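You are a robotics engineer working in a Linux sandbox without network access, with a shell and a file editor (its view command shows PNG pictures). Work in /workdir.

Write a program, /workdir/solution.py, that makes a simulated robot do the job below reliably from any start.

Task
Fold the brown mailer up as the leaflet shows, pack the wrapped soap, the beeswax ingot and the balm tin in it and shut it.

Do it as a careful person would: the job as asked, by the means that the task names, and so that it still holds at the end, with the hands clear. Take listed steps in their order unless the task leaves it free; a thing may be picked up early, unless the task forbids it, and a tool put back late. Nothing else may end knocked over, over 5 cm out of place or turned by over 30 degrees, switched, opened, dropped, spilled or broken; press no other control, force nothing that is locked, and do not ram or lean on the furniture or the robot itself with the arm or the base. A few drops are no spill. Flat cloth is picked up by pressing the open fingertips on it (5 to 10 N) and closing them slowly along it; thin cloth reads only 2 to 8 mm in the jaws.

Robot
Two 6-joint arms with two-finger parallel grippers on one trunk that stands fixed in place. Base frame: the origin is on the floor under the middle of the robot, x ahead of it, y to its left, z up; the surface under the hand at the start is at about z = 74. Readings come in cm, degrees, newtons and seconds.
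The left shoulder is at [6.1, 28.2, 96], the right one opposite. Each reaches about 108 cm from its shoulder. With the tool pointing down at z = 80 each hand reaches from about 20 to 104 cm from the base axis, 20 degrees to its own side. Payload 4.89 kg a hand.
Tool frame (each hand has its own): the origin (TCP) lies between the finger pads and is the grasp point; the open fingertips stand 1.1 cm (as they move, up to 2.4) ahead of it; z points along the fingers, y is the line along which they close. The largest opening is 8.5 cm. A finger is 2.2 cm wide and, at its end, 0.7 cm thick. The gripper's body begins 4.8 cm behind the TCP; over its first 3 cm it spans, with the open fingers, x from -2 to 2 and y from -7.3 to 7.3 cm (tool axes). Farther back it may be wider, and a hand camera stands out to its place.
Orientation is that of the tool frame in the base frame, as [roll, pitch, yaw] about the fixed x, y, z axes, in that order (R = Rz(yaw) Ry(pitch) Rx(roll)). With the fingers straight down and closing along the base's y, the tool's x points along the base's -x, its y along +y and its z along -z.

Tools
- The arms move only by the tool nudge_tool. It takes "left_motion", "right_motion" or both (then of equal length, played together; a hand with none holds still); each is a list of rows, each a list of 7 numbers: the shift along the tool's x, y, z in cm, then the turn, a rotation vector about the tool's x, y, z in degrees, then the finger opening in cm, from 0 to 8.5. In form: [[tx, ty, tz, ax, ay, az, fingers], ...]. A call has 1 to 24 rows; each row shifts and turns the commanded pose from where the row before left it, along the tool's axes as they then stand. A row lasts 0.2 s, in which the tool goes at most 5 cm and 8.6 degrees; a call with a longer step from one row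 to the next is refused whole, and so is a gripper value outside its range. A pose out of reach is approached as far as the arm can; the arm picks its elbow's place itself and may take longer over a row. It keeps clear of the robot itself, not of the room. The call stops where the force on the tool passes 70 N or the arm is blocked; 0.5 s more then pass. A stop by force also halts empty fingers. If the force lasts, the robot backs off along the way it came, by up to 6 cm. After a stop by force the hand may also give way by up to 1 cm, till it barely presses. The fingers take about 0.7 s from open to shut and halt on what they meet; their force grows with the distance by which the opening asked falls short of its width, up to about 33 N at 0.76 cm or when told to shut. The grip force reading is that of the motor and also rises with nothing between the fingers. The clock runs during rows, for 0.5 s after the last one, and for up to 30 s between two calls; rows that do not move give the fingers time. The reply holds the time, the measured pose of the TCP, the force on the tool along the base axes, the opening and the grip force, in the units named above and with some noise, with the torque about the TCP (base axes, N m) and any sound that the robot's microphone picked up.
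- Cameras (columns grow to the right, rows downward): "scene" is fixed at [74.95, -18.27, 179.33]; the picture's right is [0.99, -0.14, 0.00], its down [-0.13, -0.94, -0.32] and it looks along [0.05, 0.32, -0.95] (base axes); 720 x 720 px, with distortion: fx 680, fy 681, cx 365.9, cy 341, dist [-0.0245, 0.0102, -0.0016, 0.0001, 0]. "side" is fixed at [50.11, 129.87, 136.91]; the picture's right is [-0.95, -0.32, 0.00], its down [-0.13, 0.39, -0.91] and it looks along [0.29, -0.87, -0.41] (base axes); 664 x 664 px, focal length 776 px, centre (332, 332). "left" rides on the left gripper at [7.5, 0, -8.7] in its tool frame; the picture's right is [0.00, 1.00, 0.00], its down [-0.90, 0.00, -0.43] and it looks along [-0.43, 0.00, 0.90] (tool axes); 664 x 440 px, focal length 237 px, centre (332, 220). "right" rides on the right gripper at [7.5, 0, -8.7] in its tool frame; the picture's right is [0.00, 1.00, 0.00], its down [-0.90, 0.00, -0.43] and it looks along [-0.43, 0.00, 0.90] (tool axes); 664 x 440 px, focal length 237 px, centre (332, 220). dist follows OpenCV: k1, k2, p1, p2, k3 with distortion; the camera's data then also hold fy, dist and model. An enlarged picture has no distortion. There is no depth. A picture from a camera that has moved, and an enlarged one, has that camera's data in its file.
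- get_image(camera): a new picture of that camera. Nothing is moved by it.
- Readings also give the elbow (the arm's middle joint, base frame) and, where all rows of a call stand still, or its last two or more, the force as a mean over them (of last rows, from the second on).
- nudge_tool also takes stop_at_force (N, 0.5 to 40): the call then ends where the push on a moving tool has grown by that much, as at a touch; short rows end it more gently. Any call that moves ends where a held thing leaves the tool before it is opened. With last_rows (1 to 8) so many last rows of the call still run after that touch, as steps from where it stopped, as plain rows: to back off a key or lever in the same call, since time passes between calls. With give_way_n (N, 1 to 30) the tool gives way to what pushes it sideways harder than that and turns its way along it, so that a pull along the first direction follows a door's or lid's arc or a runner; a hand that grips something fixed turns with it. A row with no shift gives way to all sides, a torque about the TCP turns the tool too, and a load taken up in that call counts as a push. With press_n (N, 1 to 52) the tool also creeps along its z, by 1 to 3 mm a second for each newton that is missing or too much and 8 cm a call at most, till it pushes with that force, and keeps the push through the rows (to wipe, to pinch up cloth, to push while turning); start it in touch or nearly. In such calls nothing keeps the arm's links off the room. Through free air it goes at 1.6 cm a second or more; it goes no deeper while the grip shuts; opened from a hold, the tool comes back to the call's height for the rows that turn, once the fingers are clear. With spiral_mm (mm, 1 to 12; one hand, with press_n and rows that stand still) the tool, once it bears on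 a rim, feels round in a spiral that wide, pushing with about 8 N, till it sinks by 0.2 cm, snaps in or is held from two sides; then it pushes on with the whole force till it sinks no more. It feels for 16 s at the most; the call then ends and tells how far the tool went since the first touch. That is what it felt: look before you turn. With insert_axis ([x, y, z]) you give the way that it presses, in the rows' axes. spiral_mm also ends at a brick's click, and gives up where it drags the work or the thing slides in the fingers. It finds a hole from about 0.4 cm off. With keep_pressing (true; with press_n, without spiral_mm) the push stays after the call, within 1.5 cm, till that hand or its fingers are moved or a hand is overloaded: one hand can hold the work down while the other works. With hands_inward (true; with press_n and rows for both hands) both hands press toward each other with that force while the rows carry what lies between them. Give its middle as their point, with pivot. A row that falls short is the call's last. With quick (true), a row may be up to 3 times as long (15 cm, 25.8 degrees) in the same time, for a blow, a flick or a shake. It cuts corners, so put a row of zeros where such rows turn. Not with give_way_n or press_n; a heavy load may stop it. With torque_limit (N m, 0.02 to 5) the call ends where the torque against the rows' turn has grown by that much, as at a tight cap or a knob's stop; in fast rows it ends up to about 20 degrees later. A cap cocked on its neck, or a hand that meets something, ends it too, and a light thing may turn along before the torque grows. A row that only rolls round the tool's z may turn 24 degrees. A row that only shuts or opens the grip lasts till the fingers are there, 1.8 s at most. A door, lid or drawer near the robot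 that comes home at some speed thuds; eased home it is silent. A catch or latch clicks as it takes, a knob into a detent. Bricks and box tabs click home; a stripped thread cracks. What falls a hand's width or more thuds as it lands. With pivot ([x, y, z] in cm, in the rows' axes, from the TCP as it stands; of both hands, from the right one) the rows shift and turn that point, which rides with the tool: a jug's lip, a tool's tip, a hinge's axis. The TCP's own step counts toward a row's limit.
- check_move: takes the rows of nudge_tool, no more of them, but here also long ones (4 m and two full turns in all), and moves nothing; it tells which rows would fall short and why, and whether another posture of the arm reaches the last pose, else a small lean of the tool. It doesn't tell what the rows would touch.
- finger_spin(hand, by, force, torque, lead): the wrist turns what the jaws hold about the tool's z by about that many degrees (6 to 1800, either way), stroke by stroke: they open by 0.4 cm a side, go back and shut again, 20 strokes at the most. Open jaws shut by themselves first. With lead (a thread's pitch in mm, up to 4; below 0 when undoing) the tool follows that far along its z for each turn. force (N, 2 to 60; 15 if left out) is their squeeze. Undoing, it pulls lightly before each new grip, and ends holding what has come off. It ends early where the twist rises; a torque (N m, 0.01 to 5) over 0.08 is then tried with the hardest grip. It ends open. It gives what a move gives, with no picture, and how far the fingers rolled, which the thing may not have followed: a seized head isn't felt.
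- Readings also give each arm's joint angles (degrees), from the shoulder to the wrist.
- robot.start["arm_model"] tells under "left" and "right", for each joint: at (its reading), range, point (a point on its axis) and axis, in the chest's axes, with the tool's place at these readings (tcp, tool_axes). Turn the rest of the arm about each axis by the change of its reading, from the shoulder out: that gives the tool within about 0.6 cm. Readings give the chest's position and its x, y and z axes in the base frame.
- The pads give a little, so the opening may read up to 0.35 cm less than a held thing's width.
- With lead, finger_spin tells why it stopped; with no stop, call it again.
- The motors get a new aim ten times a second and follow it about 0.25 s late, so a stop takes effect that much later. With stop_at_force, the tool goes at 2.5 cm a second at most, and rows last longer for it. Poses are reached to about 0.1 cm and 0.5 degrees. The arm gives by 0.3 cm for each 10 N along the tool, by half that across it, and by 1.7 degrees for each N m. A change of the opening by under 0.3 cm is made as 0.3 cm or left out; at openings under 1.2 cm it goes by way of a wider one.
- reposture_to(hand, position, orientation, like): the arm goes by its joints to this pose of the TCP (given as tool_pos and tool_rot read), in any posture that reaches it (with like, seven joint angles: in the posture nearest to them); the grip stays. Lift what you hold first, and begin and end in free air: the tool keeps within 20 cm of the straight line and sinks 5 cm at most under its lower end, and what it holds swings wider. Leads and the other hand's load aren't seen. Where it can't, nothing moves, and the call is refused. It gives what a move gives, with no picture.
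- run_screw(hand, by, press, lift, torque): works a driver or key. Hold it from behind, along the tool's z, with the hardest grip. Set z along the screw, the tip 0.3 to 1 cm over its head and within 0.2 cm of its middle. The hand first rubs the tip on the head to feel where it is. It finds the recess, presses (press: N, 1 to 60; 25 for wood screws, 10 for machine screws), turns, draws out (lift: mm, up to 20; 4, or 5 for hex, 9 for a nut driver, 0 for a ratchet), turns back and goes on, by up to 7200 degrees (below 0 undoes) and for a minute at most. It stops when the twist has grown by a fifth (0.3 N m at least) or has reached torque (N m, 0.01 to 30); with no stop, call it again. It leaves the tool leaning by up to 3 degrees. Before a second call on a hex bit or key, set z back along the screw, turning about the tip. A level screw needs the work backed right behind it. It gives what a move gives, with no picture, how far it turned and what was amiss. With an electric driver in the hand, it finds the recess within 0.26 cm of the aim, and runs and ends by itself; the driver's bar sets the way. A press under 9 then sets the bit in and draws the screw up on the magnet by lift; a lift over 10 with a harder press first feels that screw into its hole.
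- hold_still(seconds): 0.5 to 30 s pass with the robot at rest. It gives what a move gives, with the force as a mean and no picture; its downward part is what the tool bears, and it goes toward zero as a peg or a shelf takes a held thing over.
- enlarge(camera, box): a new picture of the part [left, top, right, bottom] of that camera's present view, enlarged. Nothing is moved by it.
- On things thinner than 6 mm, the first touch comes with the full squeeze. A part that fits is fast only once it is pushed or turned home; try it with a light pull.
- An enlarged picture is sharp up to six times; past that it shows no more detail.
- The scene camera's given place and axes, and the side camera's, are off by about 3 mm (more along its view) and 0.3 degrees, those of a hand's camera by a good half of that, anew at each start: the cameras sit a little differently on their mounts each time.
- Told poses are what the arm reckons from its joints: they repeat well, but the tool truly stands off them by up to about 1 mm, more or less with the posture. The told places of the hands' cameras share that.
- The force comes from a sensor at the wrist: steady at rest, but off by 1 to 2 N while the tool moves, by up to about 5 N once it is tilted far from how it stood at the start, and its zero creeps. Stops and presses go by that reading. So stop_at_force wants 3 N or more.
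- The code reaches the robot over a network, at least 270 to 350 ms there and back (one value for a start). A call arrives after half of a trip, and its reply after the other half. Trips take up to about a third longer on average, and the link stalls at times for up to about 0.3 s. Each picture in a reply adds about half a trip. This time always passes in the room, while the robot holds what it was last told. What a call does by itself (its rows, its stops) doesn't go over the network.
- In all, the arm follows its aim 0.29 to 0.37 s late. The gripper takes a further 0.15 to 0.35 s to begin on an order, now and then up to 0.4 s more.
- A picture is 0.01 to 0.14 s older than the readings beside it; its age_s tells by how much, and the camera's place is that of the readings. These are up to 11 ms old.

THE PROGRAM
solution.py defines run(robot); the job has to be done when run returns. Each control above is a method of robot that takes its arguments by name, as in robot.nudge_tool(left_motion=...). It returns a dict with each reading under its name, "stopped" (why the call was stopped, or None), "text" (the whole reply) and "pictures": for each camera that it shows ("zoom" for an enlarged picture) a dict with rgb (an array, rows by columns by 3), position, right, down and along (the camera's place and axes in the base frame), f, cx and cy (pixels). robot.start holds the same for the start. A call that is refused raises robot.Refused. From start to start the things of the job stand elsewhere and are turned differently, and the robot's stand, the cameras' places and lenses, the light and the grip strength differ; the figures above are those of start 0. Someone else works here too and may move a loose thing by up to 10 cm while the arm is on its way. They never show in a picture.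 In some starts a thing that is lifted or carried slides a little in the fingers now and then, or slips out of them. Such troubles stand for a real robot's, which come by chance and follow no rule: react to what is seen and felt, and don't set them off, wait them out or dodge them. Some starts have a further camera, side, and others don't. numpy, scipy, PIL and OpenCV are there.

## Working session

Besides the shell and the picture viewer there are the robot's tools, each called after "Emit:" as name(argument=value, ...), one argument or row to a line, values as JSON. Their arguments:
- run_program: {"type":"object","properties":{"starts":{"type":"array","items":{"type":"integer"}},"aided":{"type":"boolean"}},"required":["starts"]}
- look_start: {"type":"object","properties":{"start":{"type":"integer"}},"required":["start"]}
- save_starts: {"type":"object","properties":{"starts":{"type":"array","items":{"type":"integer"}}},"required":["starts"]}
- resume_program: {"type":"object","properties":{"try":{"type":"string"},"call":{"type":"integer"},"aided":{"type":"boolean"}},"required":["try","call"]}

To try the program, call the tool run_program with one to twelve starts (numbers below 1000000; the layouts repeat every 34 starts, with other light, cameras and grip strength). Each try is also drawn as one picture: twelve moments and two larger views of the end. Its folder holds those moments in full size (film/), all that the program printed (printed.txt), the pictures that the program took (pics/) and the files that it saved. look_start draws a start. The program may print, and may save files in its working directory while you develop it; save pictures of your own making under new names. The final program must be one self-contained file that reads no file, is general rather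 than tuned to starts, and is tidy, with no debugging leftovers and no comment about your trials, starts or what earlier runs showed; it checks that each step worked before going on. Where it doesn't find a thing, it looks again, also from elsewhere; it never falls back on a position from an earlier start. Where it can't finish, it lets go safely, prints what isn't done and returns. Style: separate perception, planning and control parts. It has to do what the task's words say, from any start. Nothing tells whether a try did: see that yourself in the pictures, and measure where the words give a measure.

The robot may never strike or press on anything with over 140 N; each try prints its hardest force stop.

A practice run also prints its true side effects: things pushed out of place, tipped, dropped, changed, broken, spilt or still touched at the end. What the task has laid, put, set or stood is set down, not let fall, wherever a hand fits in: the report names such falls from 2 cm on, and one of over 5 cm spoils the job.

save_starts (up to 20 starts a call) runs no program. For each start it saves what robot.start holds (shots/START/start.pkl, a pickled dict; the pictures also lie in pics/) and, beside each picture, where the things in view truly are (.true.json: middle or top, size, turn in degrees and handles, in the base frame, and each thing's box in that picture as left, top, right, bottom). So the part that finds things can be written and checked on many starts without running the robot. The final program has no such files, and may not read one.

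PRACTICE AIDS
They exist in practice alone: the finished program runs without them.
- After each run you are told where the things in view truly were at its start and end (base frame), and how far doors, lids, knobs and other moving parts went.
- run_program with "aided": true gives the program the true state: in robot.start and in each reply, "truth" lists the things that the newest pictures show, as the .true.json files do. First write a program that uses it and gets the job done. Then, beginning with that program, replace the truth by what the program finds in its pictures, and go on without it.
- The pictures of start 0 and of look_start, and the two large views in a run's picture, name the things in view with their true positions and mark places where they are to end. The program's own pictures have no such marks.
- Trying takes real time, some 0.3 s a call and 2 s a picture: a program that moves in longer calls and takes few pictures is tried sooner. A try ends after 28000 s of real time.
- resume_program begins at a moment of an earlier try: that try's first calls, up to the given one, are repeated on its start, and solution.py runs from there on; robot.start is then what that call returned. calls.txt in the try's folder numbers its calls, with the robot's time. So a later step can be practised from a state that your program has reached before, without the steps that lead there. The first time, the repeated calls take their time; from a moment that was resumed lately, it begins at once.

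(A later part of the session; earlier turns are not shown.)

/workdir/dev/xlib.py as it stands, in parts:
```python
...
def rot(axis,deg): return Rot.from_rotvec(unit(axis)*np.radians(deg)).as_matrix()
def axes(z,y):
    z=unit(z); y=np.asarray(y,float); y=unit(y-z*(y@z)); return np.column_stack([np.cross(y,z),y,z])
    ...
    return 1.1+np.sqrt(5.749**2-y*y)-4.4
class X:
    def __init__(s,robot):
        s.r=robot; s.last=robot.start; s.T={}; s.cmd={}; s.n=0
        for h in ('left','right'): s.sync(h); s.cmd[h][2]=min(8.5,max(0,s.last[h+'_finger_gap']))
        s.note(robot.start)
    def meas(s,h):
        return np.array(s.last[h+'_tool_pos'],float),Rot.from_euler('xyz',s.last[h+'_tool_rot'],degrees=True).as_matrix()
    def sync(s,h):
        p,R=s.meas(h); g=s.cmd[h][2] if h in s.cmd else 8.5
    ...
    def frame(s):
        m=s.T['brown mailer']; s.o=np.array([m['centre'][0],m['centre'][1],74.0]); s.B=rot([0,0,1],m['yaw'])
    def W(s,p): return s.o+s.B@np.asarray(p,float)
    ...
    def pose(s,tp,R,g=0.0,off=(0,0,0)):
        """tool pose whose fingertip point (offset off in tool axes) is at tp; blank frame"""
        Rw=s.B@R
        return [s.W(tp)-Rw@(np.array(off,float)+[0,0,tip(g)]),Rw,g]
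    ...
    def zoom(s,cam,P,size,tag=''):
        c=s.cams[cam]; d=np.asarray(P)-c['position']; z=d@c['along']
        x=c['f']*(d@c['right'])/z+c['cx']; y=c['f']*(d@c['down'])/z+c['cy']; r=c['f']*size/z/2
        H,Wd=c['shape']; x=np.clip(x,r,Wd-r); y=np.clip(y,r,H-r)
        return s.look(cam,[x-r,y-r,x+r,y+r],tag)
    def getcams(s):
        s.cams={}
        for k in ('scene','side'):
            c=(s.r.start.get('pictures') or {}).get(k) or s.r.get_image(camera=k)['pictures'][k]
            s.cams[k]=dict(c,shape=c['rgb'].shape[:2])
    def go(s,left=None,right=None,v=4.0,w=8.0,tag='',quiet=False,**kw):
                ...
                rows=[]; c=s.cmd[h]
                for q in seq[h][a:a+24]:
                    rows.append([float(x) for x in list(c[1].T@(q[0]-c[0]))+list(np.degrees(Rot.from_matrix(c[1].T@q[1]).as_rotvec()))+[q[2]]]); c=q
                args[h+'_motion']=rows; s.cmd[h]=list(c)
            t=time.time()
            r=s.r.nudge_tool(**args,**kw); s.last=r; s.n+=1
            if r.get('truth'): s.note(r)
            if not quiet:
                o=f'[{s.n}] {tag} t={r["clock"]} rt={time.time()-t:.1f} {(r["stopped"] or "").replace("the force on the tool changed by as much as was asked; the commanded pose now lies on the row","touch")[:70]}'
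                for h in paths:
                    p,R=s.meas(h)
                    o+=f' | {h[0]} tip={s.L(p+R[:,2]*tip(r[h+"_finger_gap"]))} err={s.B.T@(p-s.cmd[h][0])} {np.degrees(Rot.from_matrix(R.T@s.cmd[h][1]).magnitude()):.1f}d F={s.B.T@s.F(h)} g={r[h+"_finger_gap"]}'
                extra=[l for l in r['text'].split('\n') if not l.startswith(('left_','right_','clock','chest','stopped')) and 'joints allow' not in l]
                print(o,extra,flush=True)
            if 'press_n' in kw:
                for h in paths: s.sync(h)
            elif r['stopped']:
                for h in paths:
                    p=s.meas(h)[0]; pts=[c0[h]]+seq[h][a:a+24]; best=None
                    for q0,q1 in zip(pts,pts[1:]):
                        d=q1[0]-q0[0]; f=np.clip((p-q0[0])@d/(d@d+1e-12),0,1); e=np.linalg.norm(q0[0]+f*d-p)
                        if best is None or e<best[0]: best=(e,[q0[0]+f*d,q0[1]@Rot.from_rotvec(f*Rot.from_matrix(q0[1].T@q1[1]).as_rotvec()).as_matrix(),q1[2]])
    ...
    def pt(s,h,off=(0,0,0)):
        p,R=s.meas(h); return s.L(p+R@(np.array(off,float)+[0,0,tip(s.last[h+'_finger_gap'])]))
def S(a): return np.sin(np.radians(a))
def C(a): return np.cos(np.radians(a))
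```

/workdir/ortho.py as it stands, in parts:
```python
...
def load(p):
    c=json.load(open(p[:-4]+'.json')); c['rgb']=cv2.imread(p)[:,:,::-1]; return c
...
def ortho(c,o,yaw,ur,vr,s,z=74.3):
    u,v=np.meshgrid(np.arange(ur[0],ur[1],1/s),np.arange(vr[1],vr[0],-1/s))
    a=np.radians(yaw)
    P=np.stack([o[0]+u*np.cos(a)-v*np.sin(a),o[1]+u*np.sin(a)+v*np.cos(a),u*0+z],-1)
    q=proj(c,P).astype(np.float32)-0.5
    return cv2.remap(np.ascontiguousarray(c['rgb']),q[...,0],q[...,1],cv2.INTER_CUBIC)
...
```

```bash
cd /workdir; ls -ld --time-style=full-iso runs/*; for r in runs/00[6-9]*; do echo $r; cut -c1-200 $r/printed.txt; done
```

```text
drwxr-xr-x 4 agent agent 4096 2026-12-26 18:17:34.674106292 +0000 runs/003_start3
drwxr-xr-x 4 agent agent 4096 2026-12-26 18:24:22.026121180 +0000 runs/004_start33
drwxr-xr-x 4 agent agent 4096 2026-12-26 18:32:47.050139639 +0000 runs/005_start33
drwxr-xr-x 4 agent agent 4096 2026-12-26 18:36:46.242148381 +0000 runs/006_start21
drwxr-xr-x 4 agent agent 4096 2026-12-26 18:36:57.578148795 +0000 runs/006_start30
drwxr-xr-x 4 agent agent 4096 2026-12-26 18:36:45.162148341 +0000 runs/006_start33
drwxr-xr-x 4 agent agent 4096 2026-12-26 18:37:02.546148977 +0000 runs/006_start5
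runs/006_start21
[1] up t=4.1 rt=6.4  | l tip=[-6.    0.01  1.44] err=[ 0.    0.01 -0.05] 0.3d F=[-1.26 -0.14 -0.8 ] g=0.0 | r tip=[ 5.98 -9.64  1.82] err=[-0.02  0.01  0.02] 0.2d F=[ 0.59 -0.12 -0.4 ] g=8.53 []
[2] touch t=6.1 rt=4.2 stopped in row 6 (left hand): touch's line, as far along as the tool g | l tip=[-6.01  0.01  0.7 ] err=[-0.01  0.01  1.21] 0.3d F=[-1.26 -0.65  0.5 ] g=0.0 []
[3] press t=7.7 rt=6.2  | l tip=[-5.91  0.05  0.66] err=[ 0.1   0.05 -0.04] 0.4d F=[-6.85 -3.86 13.1 ] g=0.0 []
[4] table t=10.1 rt=6.4 stopped in row 7 (right hand): touch's line, as far along as the tool  | r tip=[ 5.93 -9.7   0.92] err=[-0.07 -0.06  0.52] 0.1d F=[ 0.12  0.08 -0.2 ] g=8.53 []
z0 0.029342035333954186
cmd -13.40 [  5.99 -13.37   0.01] [ 0.14 -1.77  1.2 ]
cmd -13.30 [  5.96 -13.32   0.  ] [ 1.34 -1.41  1.9 ]
cmd -13.20 [  5.98 -13.17  -0.01] [ 0.11 -1.86  1.  ]
cmd -13.10 [  5.99 -13.11  -0.01] [ 0.16 -2.59  0.9 ]
cmd -13.00 [  5.97 -13.04   0.  ] [ 1.68 -4.14  0.6 ]
cmd -12.90 [  5.99 -12.99  -0.01] [ 2.42 -5.93  0.5 ]
[11] LOOK at edge t=18.2 ([76.2, 22.7, 74.1], -78.0, 0) {}
[12] lift t=20.6 rt=5.6  | r tip=[ 6.   -8.72  1.06] err=[-0.   -0.01 -0.21] 0.3d F=[ 1.63 -3.41 -1.4 ] g=8.53 []
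[13] LOOK held 3 t=20.6 ([76.3, 22.7, 74.1], -78.0, 0) {'front wall': 1.5}
[14] lift t=23.1 rt=5.2  | r tip=[ 5.97 -8.3   2.87] err=[-0.03  0.04 -0.1 ] 0.2d F=[ 0.01 -0.41 -0.9 ] g=8.53 []
[15] LOOK held 20 t=23.1 ([76.3, 22.7, 74.1], -78.0, 0) {'front wall': 0.9}
runs/006_start30
[1] up t=4.0 rt=6.4  | l tip=[-5.98  0.02  1.56] err=[0.02 0.03 0.07] 0.1d F=[ 0.67 -0.67  1.2 ] g=0.0 | r tip=[  5.91 -14.37   1.  ] err=[-0.08 -0.02  0.1 ] 0.2d F=[0.24 0.15 0.1 ] g=0.0 []
[2] touch t=6.1 rt=4.3 stopped in row 6 (left hand): touch's line, as far along as the tool g | l tip=[-6.    0.02  0.69] err=[0.01 0.02 1.2 ] 0.1d F=[0.73 0.04 1.6 ] g=0.0 []
[3] press t=7.6 rt=6.2  | l tip=[-5.96  0.04  0.65] err=[ 0.05  0.04 -0.04] 0.4d F=[-4.41 -2.68 13.9 ] g=0.0 []
[4] table t=10.0 rt=7.1 stopped in row 7 (right hand): touch's line, as far along as the tool  | r tip=[  5.88 -14.43  -0.08] err=[-0.12 -0.08  0.42] 0.2d F=[0.43 0.1  0.4 ] g=0.0 []
z0 -0.08067312472928734
cmd -13.40 [  5.87 -13.47  -0.04] [-0.56 -1.1   1.7 ]
cmd -13.30 [  5.95 -13.39  -0.05] [ 0.35 -2.03  2.8 ]
cmd -13.20 [  5.92 -13.35  -0.05] [ 0.67 -2.    2.8 ]
cmd -13.10 [  5.94 -13.19  -0.06] [ 0.56 -1.57  2.3 ]
cmd -13.00 [  5.92 -13.16  -0.06] [ 1.13 -2.21  2.  ]
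cmd -12.90 [  5.91 -13.01  -0.06] [ 0.7  -2.73  2.  ]
cmd -12.80 [  5.91 -12.98  -0.06] [ 2.77 -4.44  2.8 ]
cmd -12.70 [  5.96 -12.9   -0.06] [ 2.71 -4.73  2.9 ]
[13] LOOK at edge t=19.1 ([78.0, 24.2, 74.1], -76.0, 0) {}
[14] lift t=21.3 rt=5.5  | r tip=[  5.97 -13.41   0.18] err=[-0.03 -0.15 -0.07] 0.4d F=[ 2.28 -3.91 -0.3 ] g=0.0 []
[15] LOOK held 3 t=21.3 ([78.1, 24.1, 74.1], -76.0, 0) {'front wall': 2.0}
[16] lift t=23.8 rt=6.4  | r tip=[  5.95 -12.95   1.93] err=[-0.04 -0.03  0.03] 0.2d F=[ 0.64 -0.35 -0.6 ] g=0.0 []
[17] LOOK held 20 t=23.8 ([78.1, 24.1, 74.1], -76.0, 0) {'front wall': 0.6}
runs/006_start33
[1] up t=4.3 rt=6.8  | l tip=[-5.99  0.04  1.54] err=[0.01 0.04 0.04] 0.3d F=[-0.27 -0.24 -0.2 ] g=0.0 | r tip=[ 5.96 -9.65  1.3 ] err=[-0.04 -0.09  0.1 ] 0.1d F=[ 0.02 -0.2   0.1 ] g=8.51 []
[2] touch t=6.2 rt=4.0 stopped in row 6 (left hand): touch's line, as far along as the tool g | l tip=[-5.99  0.02  0.75] err=[-0.    0.01  1.25] 0.3d F=[-0.52  0.94  0.9 ] g=0.0 []
[3] press t=7.7 rt=5.8  | l tip=[-5.98  0.05  0.7 ] err=[ 0.03  0.04 -0.04] 0.4d F=[-5.75 -2.42 13.9 ] g=0.0 []
[4] table t=10.1 rt=6.5 stopped in row 7 (right hand): touch's line, as far along as the tool  | r tip=[ 5.99 -9.66  0.23] err=[-0.01 -0.09  0.43] 0.2d F=[ 0.01 -0.1   0.7 ] g=8.51 []
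z0 -0.059169726710123875
cmd -13.40 [  6.05 -13.5   -0.07] [-0.26 -1.14  1.5 ]
cmd -13.30 [  6.05 -13.41  -0.06] [-0.18 -1.84  2.6 ]
cmd -13.20 [  6.01 -13.34  -0.06] [-0.29 -1.75  2.9 ]
cmd -13.10 [  6.01 -13.2   -0.08] [-0.43 -2.27  2.4 ]
cmd -13.00 [  6.01 -13.1   -0.05] [-0.48 -1.87  2.4 ]
cmd -12.90 [  6.01 -13.03  -0.06] [ 1.6  -4.84  2.6 ]
[11] LOOK at edge t=16.9 ([73.4, 28.8, 74.1], -97.0, 0) {}
[12] lift t=19.1 rt=5.2  | r tip=[ 5.97 -8.77  0.52] err=[-0.03 -0.12 -0.06] 0.2d F=[ 0.61 -2.54 -0.9 ] g=8.51 []
[13] LOOK held 3 t=19.1 ([73.4, 28.8, 74.1], -96.0, 0) {'front wall': 1.2}
[14] lift t=21.4 rt=5.0  | r tip=[ 5.96 -8.34  2.28] err=[-0.04 -0.04 -0.01] 0.2d F=[-0.05 -0.41 -0.5 ] g=8.51 []
[15] LOOK held 20 t=21.4 ([73.4, 28.8, 74.1], -96.0, 0) {'front wall': 0.9}
runs/006_start5
[1] up t=3.7 rt=6.1  | l tip=[-5.99 -0.03  1.52] err=[ 0.01 -0.04  0.03] 0.1d F=[-0.48  1.16  0.6 ] g=0.0 | r tip=[  5.99 -14.94   0.92] err=[-0.02 -0.04  0.02] 0.1d F=[0.02 0.2  0.  ] g=0.0 []
[2] touch t=5.8 rt=4.3 stopped in row 6 (left hand): touch's line, as far along as the tool g | l tip=[-5.99 -0.05  0.71] err=[ 0.02 -0.06  1.22] 0.2d F=[0.42 1.16 1.6 ] g=0.0 []
[3] press t=7.4 rt=6.4  | l tip=[-5.96 -0.02  0.67] err=[ 0.05 -0.03 -0.04] 0.4d F=[-4.29 -2.57 13.5 ] g=0.0 []
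[4] table t=9.8 rt=7.0 stopped in row 7 (right hand): touch's line, as far along as the tool  | r tip=[  5.94 -15.01  -0.03] err=[-0.07 -0.11  0.47] 0.2d F=[-0.61 -0.04 -0.2 ] g=0.0 []
z0 -0.028745889742282316
cmd -13.40 [  5.96 -13.51  -0.05] [ 0.26 -1.33  1.7 ]
cmd -13.30 [  5.97 -13.41  -0.04] [-0.32 -1.17  2.3 ]
cmd -13.20 [  5.99 -13.24  -0.05] [-0.86  0.39  1.5 ]
cmd -13.10 [  5.96 -13.24  -0.05] [ 0.39 -1.05  2.4 ]
cmd -13.00 [  5.98 -13.11  -0.04] [-1.11 -1.99  1.7 ]
cmd -12.90 [  5.99 -13.09  -0.04] [ 0.65 -2.38  2.1 ]
cmd -12.80 [  6.01 -13.02  -0.05] [ 0.15 -4.34  2.4 ]
cmd -12.70 [  6.01 -12.87  -0.04] [ 0.62 -5.6   2.5 ]
[13] LOOK at edge t=19.5 ([75.4, 28.5, 74.1], -84.0, 0) {}
[14] lift t=21.8 rt=7.2  | r tip=[  6.04 -13.94   0.16] err=[ 0.04 -0.14 -0.14] 0.2d F=[ 0.64 -2.48 -1.1 ] g=0.0 []
[15] LOOK held 3 t=21.8 ([75.4, 28.5, 74.1], -84.0, 0) {'front wall': 1.9}
[16] lift t=24.3 rt=6.8  | r tip=[  6.01 -13.53   1.98] err=[ 0.01 -0.06  0.03] 0.2d F=[-0.18  0.22 -0.4 ] g=0.0 []
[17] LOOK held 20 t=24.3 ([75.5, 28.5, 74.1], -84.0, 0) {'front wall': 1.0}
```

```bash
cd /workdir/dev; python3 - <<'EOF'
s=open('xlib.py').read()
s=s.replace("class X:","""_LOG=open('log.txt','w')
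_print=print
def print(*a,**k): _print(*a,file=_LOG,flush=True)
class X:""",1)
s=s.replace("""{(r["stopped"] or "").replace("the force on the tool changed by as much as was asked; the commanded pose now lies on the row","touch")[:70]}'""","""{"TOUCH" if "as much as was asked" in (r["stopped"] or "") else r["stopped"] or ""}'""")
s=s.replace("print(o,extra,flush=True)","print(o,extra or '',flush=True)")
open('xlib.py','w').write(s)
EOF
cat > e4.py <<'EOF'
def run(robot):
    x=X(robot); x.getcams(); x.frame()
    var={-97:0,-84:1,-78:2,-77:3}[int(x.T['brown mailer']['yaw'])]
    RL=rot([0,1,0],-25)@axes([0,0,-1],[0,1,0])
    side=var>=2
    # n: outward direction, h: hinge distance, Lp: panel length
    n=np.array([1.,0,0]) if side else np.array([0,-1.,0]); t=np.array([0,0,0.]) if side else np.array([5.,0,0])
    h,Lp=(10.32,13.9) if side else (6.4,6.7)
    name='brown mailer right outer wall' if side else 'brown mailer front wall'
    up=np.array([0,0,1.])
    if var%2==0:
        tl=8; g=8.5; sg=-1 if side else 1
        RR=axes(-up*C(tl)-n*S(tl),sg*n); off=(0,sg*4.25,0)
    else:
        tl=0; g=0; RR=axes(-up,np.cross(-up,n)); off=(-1.1,0,0)
    P=lambda r,w: x.pose(t+n*(h+r)+up*w,RR,g,off)
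    x.go(left=[x.pose([-6,0,10],RL,8.5),x.pose([-6,0,1.5],RL,8.5)],right=[P(Lp+0.7,10),P(Lp+0.7,0.9)],tag='up')
    x.go(left=[x.pose([-6,0,-0.5],RL,8.5)],v=0.25,stop_at_force=5,tag='touch')
    x.go(left=[x.cmd['left']]*4,press_n=30,keep_pressing=True,tag='press')
    x.go(right=[P(Lp+0.7,-0.5)],v=0.2,stop_at_force=3,tag='table')
    z0=x.pt('right',off)[2]; print('z0',z0)
    N=4 if side else 8
    for r in np.arange(Lp+0.1,Lp-0.8,-0.1):
        x.go(right=[P(r,z0-0.02)],quiet=True)
        F=x.B.T@x.F('right'); print(f'cmd {r:.2f}',x.pt('right',off),F)
        if F@n>N: break
    Lr=r
    def arc(th):
        if th<=80:
            d=0.15+1.4*np.clip((th-15)/40,0,1)
            return P(Lr*C(th)+0.15*S(th)-d*S(tl)-0.1*min(1,th/10),z0+0.15+Lr*S(th)-d)
        return P((Lp-1.5)*C(th)+0.15*S(th),0.15+(Lp-1.5)*S(th)-0.15*C(th))
    look=lambda tag: x.zoom('side',x.W(t+n*h+up*3),30,tag)
    for ts in ((0,1,2,3),(4,5,6),(8,10,12),(15,20)):
        x.go(right=[arc(a) for a in ts]+[arc(ts[-1])]*3,tag='lift'); look(f'held {ts[-1]}')
    if x.T[name]['now']<5: return
    x.go(right=[arc(a) for a in (25,30,35,40,45,45,45,45)],tag='45')
    look('held 45')
    x.go(right=[P(Lp+1,Lp*0.5),P(Lp+1,0.5)],v=2,tag='release')
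    look('free')
    for top in (90,110,130):
        a=x.T[name]['now']
        if a<5: return
        x.go(right=[arc(a) for a in np.arange(max(0,a-10),top+0.1,10)]+[arc(top)]*4,tag=f'to {top}')
        look(f'held {top}')
        x.go(right=[arc(a) for a in np.arange(top,44,-15)]+[P(Lp+1,Lp*0.5)],v=3,tag='release')
        look('free')
    r=robot.hold_still(seconds=10); x.n+=1
    look('10 s later')
EOF
cat xlib.py e4.py > ../solution.py
```

```text
(no output)
```

Emit:
run_program(
  starts=[33,5,21,30],
  aided=true,
)

```text
start 33: the program ran to its end; ended at 29 s after 19 calls; force stops 0; side effects: order box is still touched; picture: runs/007_start33/film.png
truly, at the start (base frame, cm): brown mailer middle [73.3, 28.8, 74.1], turned -97.0 degrees; wrapped soap middle [89.6, -13.8, 75.8], turned -15.0 degrees; brown mailer inside top [73.7, 28.8, 74.3], turned -97.0 degrees; beeswax ingot middle [87.5, -21.7, 75.7], turned -15.0 degrees; balm tin middle [85.5, -29.7, 75.7], turned -15.0 degrees; brown mailer front wall middle [63.6, 30.0, 74.1], turned to 0.0 degrees (shut 90.0, open 0.0); brown mailer right front ear middle [62.2, 17.2, 74.1], turned to -0.0 degrees (shut 90.0, open 0.0); brown mailer right outer wall middle [71.7, 15.2, 74.1], turned to 0.0 degrees (shut 90.0, open 0.0); brown mailer right wall top middle [71.3, 11.5, 74.1], turned to 0.0 degrees (shut 90.0, open 0.0); brown mailer back wall middle [83.0, 27.7, 74.1], turned to -0.0 degrees (shut 90.0, open 0.0); brown mailer right inner wall middle [70.8, 7.8, 74.1], turned to 0.0 degrees (shut 90.0, open 0.0); brown mailer left front ear middle [65.2, 42.8, 74.1], turned to -0.0 degrees (shut 90.0, open 0.0); brown mailer right back ear middle [81.4, 14.9,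 74.1], turned to 0.0 degrees (shut 90.0, open 0.0); brown mailer left outer wall middle [74.9, 42.5, 74.1], turned to 0.0 degrees (shut 90.0, open 0.0); brown mailer left wall top middle [75.3, 46.2, 74.1], turned to 0.0 degrees (shut 90.0, open 0.0); brown mailer left back ear middle [84.4, 40.5, 74.1], turned to 0.0 degrees (shut 90.0, open 0.0)
truly, at the end (base frame, cm): brown mailer middle [73.5, 28.7, 74.1], turned -96.0 degrees; wrapped soap middle [89.6, -13.8, 75.8], turned -15.0 degrees; brown mailer inside top [73.9, 28.7, 74.3], turned -96.0 degrees; beeswax ingot middle [87.5, -21.7, 75.7], turned -15.0 degrees; balm tin middle [85.5, -29.7, 75.7], turned -15.0 degrees; brown mailer front wall middle [63.8, 29.8, 74.1], turned to 0.0 degrees (shut 90.0, open 0.0); brown mailer left outer wall middle [75.0, 42.4, 74.1], turned to 0.0 degrees (shut 90.0, open 0.0); brown mailer right front ear middle [62.5, 17.0, 74.2], turned to 0.0 degrees (shut 90.0, open 0.0); brown mailer left wall top middle [75.4, 46.1, 74.2], turned to -0.0 degrees (shut 90.0, open 0.0); brown mailer left back ear middle [84.5, 40.5, 74.2], turned to 0.0 degrees (shut 90.0, open 0.0); brown mailer back wall middle [83.2, 27.7, 74.1], turned to 0.0 degrees (shut 90.0, open 0.0); brown mailer left front ear middle [65.2, 42.6, 74.2], turned to 0.0 degrees (shut 90.0, open 0.0); brown mailer right outer wall middle [72.0, 15.1, 74.2], turned to 0.1 degrees (shut 90.0, open 0.0); brown mailer left inner wall middle [75.8, 49.8, 74.2], turned to -0.0 degrees (shut 90.0, open 0.0); brown mailer right wall top middle [71.6, 11.4, 74.2], turned to -0.0 degrees (shut 90.0, open 0.0); brown mailer right inner wall middle [71.2, 7.7, 74.2], turned to -0.0 degrees (shut 90.0, open 0.0)
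truly, parts that move: brown mailer front wall turns from 90 (shut) to 0 (open) degrees: 0 at the start, 0 to 9.2 on the way, 0 at the end; brown mailer right front ear turns from 90 (shut) to 0 (open) degrees: -0 at the start, -0 to -0 on the way, 0 at the end; brown mailer right outer wall turns from 90 (shut) to 0 (open) degrees: 0 at the start, 0 to 0.1 on the way, 0.1 at the end; brown mailer right wall top turns from 90 (shut) to 0 (open) degrees: 0 at the start, 0 to 0 on the way, -0 at the end; brown mailer back wall turns from 90 (shut) to 0 (open) degrees: -0 at the start, -0 to -0 on the way, 0 at the end; brown mailer right inner wall turns from 90 (shut) to 0 (open) degrees: 0 at the start, 0 to 0 on the way, -0 at the end; brown mailer left front ear turns from 90 (shut) to 0 (open) degrees: -0 at the start, -0 to -0 on the way, 0 at the end; brown mailer right back ear turns from 90 (shut) to 0 (open) degrees: 0 at the start, 0 to 0 on the way, 0 at the end

start 5: the program ran to its end; ended at 31 s after 20 calls; force stops 0; side effects: order box is still touched; picture: runs/007_start5/film.png
truly, at the start (base frame, cm): brown mailer middle [75.2, 28.6, 74.1], turned -84.0 degrees; wrapped soap middle [81.5, -13.9, 75.8], turned -75.0 degrees; brown mailer inside top [75.6, 28.6, 74.3], turned -84.0 degrees; beeswax ingot middle [73.6, -16.0, 75.7], turned -75.0 degrees; balm tin middle [65.7, -18.1, 75.7], turned -75.0 degrees; brown mailer left outer wall middle [73.9, 42.3, 74.1], turned to 0.0 degrees (shut 90.0, open 0.0); brown mailer left front ear middle [64.3, 40.5, 74.1], turned to -0.0 degrees (shut 90.0, open 0.0); brown mailer front wall middle [65.5, 27.6, 74.1], turned to 0.0 degrees (shut 90.0, open 0.0); brown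 mailer left wall top middle [73.5, 46.0, 74.1], turned to 0.0 degrees (shut 90.0, open 0.0); brown mailer left inner wall middle [73.1, 49.7, 74.1], turned to 0.0 degrees (shut 90.0, open 0.0); brown mailer left back ear middle [83.6, 42.3, 74.1], turned to 0.0 degrees (shut 90.0, open 0.0); brown mailer back wall middle [85.0, 29.5, 74.1], turned to -0.0 degrees (shut 90.0, open 0.0); order board middle [73.6, -16.0, 74.4], turned -75.0 degrees; brown mailer right front ear middle [66.8, 14.8, 74.1], turned to -0.0 degrees (shut 90.0, open 0.0); brown mailer right outer wall middle [76.5, 14.9, 74.1], turned to 0.0 degrees (shut 90.0, open 0.0); brown mailer left lid wing middle [93.5, 42.2, 74.1], turned to 0.0 degrees (shut 90.0, open 0.0)
truly, at the end (base frame, cm): brown mailer middle [75.6, 28.5, 74.1], turned -83.0 degrees; wrapped soap middle [81.5, -13.9, 75.8], turned -75.0 degrees; brown mailer inside top [76.0, 28.5, 74.3], turned -83.0 degrees; beeswax ingot middle [73.6, -16.0, 75.7], turned -75.0 degrees; balm tin middle [65.7, -18.1, 75.7], turned -75.0 degrees; brown mailer front wall middle [65.8, 27.3, 74.1], turned to 0.0 degrees (shut 90.0, open 0.0); brown mailer left outer wall middle [74.0, 42.1, 74.1], turned to 0.0 degrees (shut 90.0, open 0.0); brown mailer right front ear middle [67.4, 14.6, 74.2], turned to 0.0 degrees (shut 90.0, open 0.0); brown mailer left wall top middle [73.6, 45.8, 74.2], turned to -0.0 degrees (shut 90.0, open 0.0); brown mailer left front ear middle [64.5, 40.1, 74.2], turned to 0.0 degrees (shut 90.0, open 0.0); brown mailer left back ear middle [83.7, 42.3, 74.1], turned to 0.0 degrees (shut 90.0, open 0.0); brown mailer back wall middle [85.3, 29.6, 74.1], turned to 0.0 degrees (shut 90.0, open 0.0); brown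 mailer left inner wall middle [73.1, 49.5, 74.2], turned to -0.0 degrees (shut 90.0, open 0.0); brown mailer right outer wall middle [77.1, 14.8, 74.2], turned to 0.1 degrees (shut 90.0, open 0.0); brown mailer right wall top middle [77.5, 11.1, 74.2], turned to -0.0 degrees (shut 90.0, open 0.0); brown mailer left lid wing middle [93.6, 42.3, 74.2], turned to 0.0 degrees (shut 90.0, open 0.0)
truly, parts that move: brown mailer left outer wall turns from 90 (shut) to 0 (open) degrees: 0 at the start, 0 to 0 on the way, 0 at the end; brown mailer left front ear turns from 90 (shut) to 0 (open) degrees: -0 at the start, -0 to -0 on the way, 0 at the end; brown mailer front wall turns from 90 (shut) to 0 (open) degrees: 0 at the start, 0 to 8 on the way, 0 at the end; brown mailer left wall top turns from 90 (shut) to 0 (open) degrees: 0 at the start, 0 to 0 on the way, -0 at the end; brown mailer left inner wall turns from 90 (shut) to 0 (open) degrees: 0 at the start, 0 to 0 on the way, -0 at the end; brown mailer left back ear turns from 90 (shut) to 0 (open) degrees: 0 at the start, 0 to 0 on the way, 0 at the end; brown mailer back wall turns from 90 (shut) to 0 (open) degrees: -0 at the start, -0 to -0 on the way, 0 at the end; brown mailer right front ear turns from 90 (shut) to 0 (open) degrees: -0 at the start, -0 to -0 on the way, 0 at the end

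start 21: the program ran to its end; ended at 29 s after 17 calls; force stops 0; side effects: order box is still touched; picture: runs/007_start21/film.png
truly, at the start (base frame, cm): brown mailer middle [76.1, 22.8, 74.1], turned -78.0 degrees; wrapped soap middle [92.6, -16.5, 75.8], turned -87.0 degrees; brown mailer inside top [76.5, 22.9, 74.3], turned -78.0 degrees; beeswax ingot middle [84.5, -16.9, 75.7], turned -87.0 degrees; balm tin middle [76.3, -17.3, 75.7], turned -87.0 degrees; brown mailer left front ear middle [64.0, 33.5, 74.1], turned to -0.0 degrees (shut 90.0, open 0.0); brown mailer left outer wall middle [73.3, 36.3, 74.1], turned to 0.0 degrees (shut 90.0, open 0.0); brown mailer front wall middle [66.5, 20.8, 74.1], turned to 0.0 degrees (shut 90.0, open 0.0); brown mailer left wall top middle [72.5, 39.9, 74.1], turned to 0.0 degrees (shut 90.0, open 0.0); brown mailer left inner wall middle [71.8, 43.5, 74.1], turned to 0.0 degrees (shut 90.0, open 0.0); order board middle [84.5, -16.9, 74.4], turned -87.0 degrees; brown mailer left back ear middle [83.0, 37.4, 74.1], turned to 0.0 degrees (shut 90.0, open 0.0); brown mailer right front ear middle [69.2, 8.3, 74.1], turned to -0.0 degrees (shut 90.0, open 0.0); brown mailer back wall middle [85.7, 24.8, 74.1], turned to -0.0 degrees (shut 90.0, open 0.0)
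truly, at the end (base frame, cm): brown mailer middle [76.3, 22.6, 74.1], turned -78.0 degrees; wrapped soap middle [92.6, -16.5, 75.8], turned -87.0 degrees; brown mailer inside top [76.7, 22.7, 74.3], turned -78.0 degrees; beeswax ingot middle [84.5, -16.9, 75.7], turned -87.0 degrees; balm tin middle [76.3, -17.3, 75.7], turned -87.0 degrees; brown mailer right inner wall middle [80.6, 1.9, 74.2], turned to -1.3 degrees (shut 90.0, open 0.0); brown mailer right wall top middle [79.8, 5.5, 74.3], turned to -1.3 degrees (shut 90.0, open 0.0); brown mailer right outer wall middle [79.1, 9.2, 74.2], turned to 1.3 degrees (shut 90.0, open 0.0); brown mailer left outer wall middle [73.5, 36.1, 74.1], turned to 0.0 degrees (shut 90.0, open 0.0); brown mailer left wall top middle [72.7, 39.8, 74.2], turned to -0.0 degrees (shut 90.0, open 0.0); brown mailer left back ear middle [83.1, 37.2, 74.1], turned to 0.0 degrees (shut 90.0, open 0.0); brown mailer back wall middle [85.9, 24.6, 74.1], turned to 0.0 degrees (shut 90.0, open 0.0); brown mailer left front ear middle [64.2, 33.3, 74.2], turned to 0.0 degrees (shut 90.0, open 0.0); brown mailer front wall middle [66.7, 20.7, 74.2], turned to 0.1 degrees (shut 90.0, open 0.0); brown mailer right back ear middle [88.4, 12.0, 74.2], turned to -0.0 degrees (shut 90.0, open 0.0); brown mailer right front ear middle [69.4, 8.1, 74.2], turned to -0.0 degrees (shut 90.0, open 0.0)
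truly, parts that move: brown mailer left front ear turns from 90 (shut) to 0 (open) degrees: -0 at the start, -0 to -0 on the way, 0 at the end; brown mailer left outer wall turns from 90 (shut) to 0 (open) degrees: 0 at the start, 0 to 0 on the way, 0 at the end; brown mailer front wall turns from 90 (shut) to 0 (open) degrees: 0 at the start, 0 to 0.1 on the way, 0.1 at the end; brown mailer left wall top turns from 90 (shut) to 0 (open) degrees: 0 at the start, 0 to 0 on the way, -0 at the end; brown mailer left inner wall turns from 90 (shut) to 0 (open) degrees: 0 at the start, 0 to 0 on the way, 0 at the end; brown mailer left back ear turns from 90 (shut) to 0 (open) degrees: 0 at the start, 0 to 0 on the way, 0 at the end; brown mailer right front ear turns from 90 (shut) to 0 (open) degrees: -0 at the start, -0 to -0 on the way, -0 at the end; brown mailer back wall turns from 90 (shut) to 0 (open) degrees: -0 at the start, -0 to -0 on the way, 0 at the end

start 30: the program ran to its end; ended at 29 s after 17 calls; force stops 0; side effects: order box is still touched; picture: runs/007_start30/film.png
truly, at the start (base frame, cm): brown mailer middle [77.8, 24.2, 74.1], turned -77.0 degrees; wrapped soap middle [83.4, -10.7, 75.8], turned 15.0 degrees; brown mailer inside top [78.2, 24.3, 74.3], turned -77.0 degrees; beeswax ingot middle [85.5, -18.7, 75.7], turned 15.0 degrees; balm tin middle [87.6, -26.6, 75.7], turned 15.0 degrees; brown mailer left front ear middle [65.5, 34.6, 74.1], turned to -0.0 degrees (shut 90.0, open 0.0); brown mailer front wall middle [68.3, 22.0, 74.1], turned to 0.0 degrees (shut 90.0, open 0.0); brown mailer left outer wall middle [74.7, 37.6, 74.1], turned to 0.0 degrees (shut 90.0, open 0.0); brown mailer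 left wall top middle [73.8, 41.3, 74.1], turned to 0.0 degrees (shut 90.0, open 0.0); brown mailer left inner wall middle [73.0, 44.8, 74.1], turned to 0.0 degrees (shut 90.0, open 0.0); brown mailer right front ear middle [71.3, 9.5, 74.1], turned to -0.0 degrees (shut 90.0, open 0.0); brown mailer left back ear middle [84.3, 38.9, 74.1], turned to 0.0 degrees (shut 90.0, open 0.0); brown mailer back wall middle [87.4, 26.4, 74.1], turned to 0.0 degrees (shut 90.0, open 0.0); brown mailer right outer wall middle [80.9, 10.8, 74.1], turned to 0.0 degrees (shut 90.0, open 0.0); brown mailer right wall top middle [81.8, 7.2, 74.1], turned to 0.0 degrees (shut 90.0, open 0.0); order board middle [85.5, -18.7, 74.4], turned 15.0 degrees
truly, at the end (base frame, cm): brown mailer middle [77.9, 24.1, 74.1], turned -77.0 degrees; wrapped soap middle [83.4, -10.7, 75.8], turned 15.0 degrees; brown mailer inside top [78.3, 24.2, 74.3], turned -77.0 degrees; beeswax ingot middle [85.5, -18.7, 75.7], turned 15.0 degrees; balm tin middle [87.6, -26.6, 75.7], turned 15.0 degrees; brown mailer right inner wall middle [82.7, 3.6, 75.4], turned to -0.9 degrees (shut 90.0, open 0.0); brown mailer left outer wall middle [74.8, 37.5, 74.1], turned to 0.0 degrees (shut 90.0, open 0.0); brown mailer right wall top middle [81.9, 7.1, 74.6], turned to 9.9 degrees (shut 90.0, open 0.0); brown mailer left wall top middle [74.0, 41.1, 74.2], turned to -0.0 degrees (shut 90.0, open 0.0); brown mailer left back ear middle [84.4, 38.8, 74.2], turned to 0.0 degrees (shut 90.0, open 0.0); brown mailer back wall middle [87.5, 26.3, 74.1], turned to 0.0 degrees (shut 90.0, open 0.0); brown mailer left front ear middle [65.6, 34.4, 74.2], turned to 0.0 degrees (shut 90.0, open 0.0); brown mailer front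 wall middle [68.4, 21.9, 74.2], turned to 0.0 degrees (shut 90.0, open 0.0); brown mailer right outer wall middle [81.0, 10.7, 74.4], turned to 3.4 degrees (shut 90.0, open 0.0); brown mailer left inner wall middle [73.1, 44.7, 74.2], turned to -0.0 degrees (shut 90.0, open 0.0); brown mailer right front ear middle [71.4, 9.4, 74.2], turned to 0.0 degrees (shut 90.0, open 0.0)
truly, parts that move: brown mailer left front ear turns from 90 (shut) to 0 (open) degrees: -0 at the start, -0 to -0 on the way, 0 at the end; brown mailer front wall turns from 90 (shut) to 0 (open) degrees: 0 at the start, 0 to 0 on the way, 0 at the end; brown mailer left outer wall turns from 90 (shut) to 0 (open) degrees: 0 at the start, 0 to 0 on the way, 0 at the end; brown mailer left wall top turns from 90 (shut) to 0 (open) degrees: 0 at the start, 0 to 0 on the way, -0 at the end; brown mailer left inner wall turns from 90 (shut) to 0 (open) degrees: 0 at the start, 0 to 0 on the way, -0 at the end; brown mailer right front ear turns from 90 (shut) to 0 (open) degrees: -0 at the start, -0 to -0 on the way, 0 at the end; brown mailer left back ear turns from 90 (shut) to 0 (open) degrees: 0 at the start, 0 to 0 on the way, 0 at the end; brown mailer back wall turns from 90 (shut) to 0 (open) degrees: 0 at the start, 0 to 0 on the way, 0 at the end
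```

```bash
cd /workdir; for r in runs/007*; do echo $r; find $r -name log.txt | xargs tail -n +5 | sed 's/ err=[^d]*d//; s/ rt=[0-9.]*//' | cut -c1-200 ; done
```

```text
runs/007_start21
z0 -0.05379472142976738
cmd 14.00 [24.51 -0.07 -0.04] [ 5.67 -1.21  1.1 ]
[6] lift t=13.6  | r tip=[20.26  0.01  1.32] F=[ 6.16 -1.31 -0.6 ] g=8.53 
[7] LOOK held 3 t=13.6 ([76.2, 22.7, 74.1], -78.0, 0) {'right inner wall': 2.4, 'right wall top': 2.5, 'right outer wall': 1.1}
[8] lift t=16.3  | r tip=[20.15  0.01  2.08] F=[ 5.44 -0.85  0.  ] g=8.53 
[9] LOOK held 6 t=16.3 ([76.2, 22.7, 74.1], -78.0, 0) {'right inner wall': 5.2, 'right wall top': 5.4, 'right outer wall': 1.3}
[10] lift t=19.0  | r tip=[19.85  0.03  3.49] F=[4.51 0.06 0.3 ] g=8.53 
[11] LOOK held 12 t=19.0 ([76.2, 22.7, 74.1], -78.0, 0) {'right inner wall': 6.9, 'right wall top': 7.3, 'right outer wall': 5.4}
[12] lift t=21.5  | r tip=[19.31  0.02  5.19] F=[ 3.05 -1.06  0.4 ] g=8.53 
[13] LOOK held 20 t=21.5 ([76.2, 22.7, 74.1], -78.0, 0) {'right inner wall': 9.3, 'right wall top': 9.9, 'right outer wall': 10.3}
[14] 45 t=25.5  | r tip=[15.84  0.05  9.36] F=[-0.16 -0.27 -0.4 ] g=8.53 
[15] LOOK held 45 t=25.5 ([76.3, 22.7, 74.1], -78.0, 0) {'right wall top': -1.3, 'right outer wall': 1.3, 'right inner wall': -1.3}
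[16] release t=28.4  | r tip=[20.96  0.01  1.09] F=[-0.05 -0.71  0.9 ] g=8.53 
[17] LOOK free t=28.4 ([76.3, 22.6, 74.1], -78.0, 0) {'right inner wall': -1.3, 'right wall top': -1.3, 'right outer wall': 1.3}
runs/007_start30
z0 -0.048745889742264126
cmd 14.00 [24.61  0.01 -0.07] [ 7.46 -0.59  1.6 ]
[6] lift t=13.5  | r tip=[25.69 -0.    0.58] F=[ 7.9   0.43 -0.6 ] g=0.0 
[7] LOOK held 3 t=13.5 ([77.9, 24.1, 74.1], -77.0, 0) {'right inner wall': 0.6, 'right wall top': 0.8, 'right outer wall': 1.9}
[8] lift t=16.1  | r tip=[25.59  0.    1.37] F=[8.57 1.1  0.5 ] g=0.0 
[9] LOOK held 6 t=16.1 ([77.9, 24.1, 74.1], -77.0, 0) {'right inner wall': 3.6, 'right wall top': 3.8, 'right outer wall': 2.2}
[10] lift t=18.8  | r tip=[25.27 -0.02  2.82] F=[6.68 0.92 0.4 ] g=0.0 
[11] LOOK held 12 t=18.8 ([77.9, 24.1, 74.1], -77.0, 0) {'right inner wall': 8.4, 'right wall top': 8.7, 'right outer wall': 3.5}
[12] lift t=21.2  | r tip=[24.67 -0.03  4.53] F=[3.85 1.57 0.2 ] g=0.0 
[13] LOOK held 20 t=21.2 ([77.9, 24.1, 74.1], -77.0, 0) {'right inner wall': 12.1, 'right wall top': 12.6, 'right outer wall': 7.4}
[14] 45 t=24.3  | r tip=[21.36 -0.07  8.78] F=[ 3.11 -0.31  0.5 ] g=0.0 
[15] LOOK held 45 t=24.3 ([77.9, 24.1, 74.1], -77.0, 0) {'right inner wall': 14.7, 'right wall top': 30.8, 'right outer wall': 19.8}
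[16] release t=27.9  | r tip=[26.25  0.02  0.39] F=[ 1.21 -0.08  0.7 ] g=0.0 
[17] LOOK free t=27.9 ([77.9, 24.1, 74.1], -77.0, 0) {'right inner wall': -0.9, 'right wall top': 9.9, 'right outer wall': 3.4}
runs/007_start33
z0 -0.009169764374490795
cmd 6.80 [  4.97 -13.36  -0.01] [ 0.42 -1.76  1.7 ]
cmd 6.70 [  4.96 -13.19  -0.04] [-0.02 -1.51  2.1 ]
cmd 6.60 [  4.96 -13.12  -0.01] [-0.71 -1.6   1.9 ]
cmd 6.50 [  4.95 -13.09  -0.02] [ 1.19 -4.79  1.9 ]
cmd 6.40 [  4.96 -13.08  -0.02] [ 1.39 -4.77  0.8 ]
cmd 6.30 [  5.02 -13.01  -0.03] [ 2.55 -7.65  0.8 ]
cmd 6.20 [  5.04 -12.99  -0.  ] [ 2.7  -8.03  0.6 ]
[12] lift t=20.5  | r tip=[ 5.06 -8.72  0.8 ] F=[ 4.48 -8.62 -0.1 ] g=8.57 
[13] LOOK held 3 t=20.5 ([73.4, 28.8, 74.1], -96.0, 0) {'front wall': 2.3}
[14] lift t=23.1  | r tip=[ 5.02 -8.64  1.15] F=[ 3.48 -7.03 -1.  ] g=8.51 
[15] LOOK held 6 t=23.1 ([73.4, 28.8, 74.1], -96.0, 0) {'front wall': 4.8}
[16] lift t=25.7  | r tip=[ 5.03 -8.53  1.65] F=[ 3.42 -8.14 -1.6 ] g=8.51 
[17] LOOK held 12 t=25.7 ([73.5, 28.8, 74.1], -96.0, 0) {'front wall': 9.2}
[18] lift t=28.1  | r tip=[ 4.98 -7.94  2.53] F=[ 0.12 -0.99 -0.2 ] g=8.51 
[19] LOOK held 20 t=28.1 ([73.5, 28.7, 74.1], -96.0, 0) {}
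runs/007_start5
z0 -0.0506731247292862
cmd 6.80 [  4.98 -13.33  -0.05] [-0.99 -0.8   2.  ]
cmd 6.70 [  5.02 -13.22  -0.04] [-0.29 -0.87  2.2 ]
cmd 6.60 [  4.98 -13.17  -0.04] [-1.19 -0.78  1.9 ]
cmd 6.50 [  5.   -13.14  -0.04] [ 0.05 -4.33  2.9 ]
cmd 6.40 [  5.   -13.13  -0.04] [-0.04 -4.22  3.5 ]
cmd 6.30 [  5.02 -13.1   -0.05] [ 1.09 -6.85  4.1 ]
cmd 6.20 [  4.99 -12.99  -0.06] [ 2.21 -7.67  3.5 ]
cmd 6.10 [  5.01 -12.94  -0.05] [ 1.97 -9.96  3.8 ]
[13] lift t=22.2  | r tip=[  5.07 -13.97   0.09] F=[ 1.19 -5.86 -0.3 ] g=0.0 
[14] LOOK held 3 t=22.2 ([75.5, 28.5, 74.1], -84.0, 0) {'front wall': 1.1}
[15] lift t=24.9  | r tip=[  5.05 -13.89   0.43] F=[ 2.05 -5.34 -1.1 ] g=0.0 
[16] LOOK held 6 t=24.9 ([75.5, 28.5, 74.1], -84.0, 0) {'front wall': 3.7}
[17] lift t=27.6  | r tip=[  5.06 -13.79   0.97] F=[ 1.94 -6.44 -2.3 ] g=0.0 
[18] LOOK held 12 t=27.6 ([75.5, 28.5, 74.1], -84.0, 0) {'front wall': 8.0}
[19] lift t=30.2  | r tip=[  5.01 -13.27   1.86] F=[-0.21 -0.08 -0.5 ] g=0.0 
[20] LOOK held 20 t=30.2 ([75.6, 28.5, 74.1], -83.0, 0) {}
```

```bash
cd /workdir; cat > lay.py <<'EOF'
from ortho import *
s=2.2
tiles=[]
for k in range(34):
    c=load(f'shots/{k}/pics/000_scene.png')
    im=ortho(c,[0,0],-90,(-80,50),(40,135),s,74).copy()
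    for x in range(40,136,10):
        y=int((135-x)*s); cv2.line(im,(0,y),(8,y),(255,0,0),1)
    y=int((135-60)*s); cv2.line(im,(0,y),(999,y),(255,0,0),1)
    cv2.line(im,(int(80*s),0),(int(80*s),999),(255,0,0),1)
    cv2.putText(im,str(k),(10,20),0,0.7,(255,255,0),2)
    tiles.append(im)
while len(tiles)%6: tiles.append(tiles[0]*0)
cv2.imwrite('pics/lay.png',np.vstack([np.hstack(tiles[i:i+6]) for i in range(0,len(tiles),6)])[:,:,::-1])
EOF
python3 lay.py
```

```text
(no output)
```

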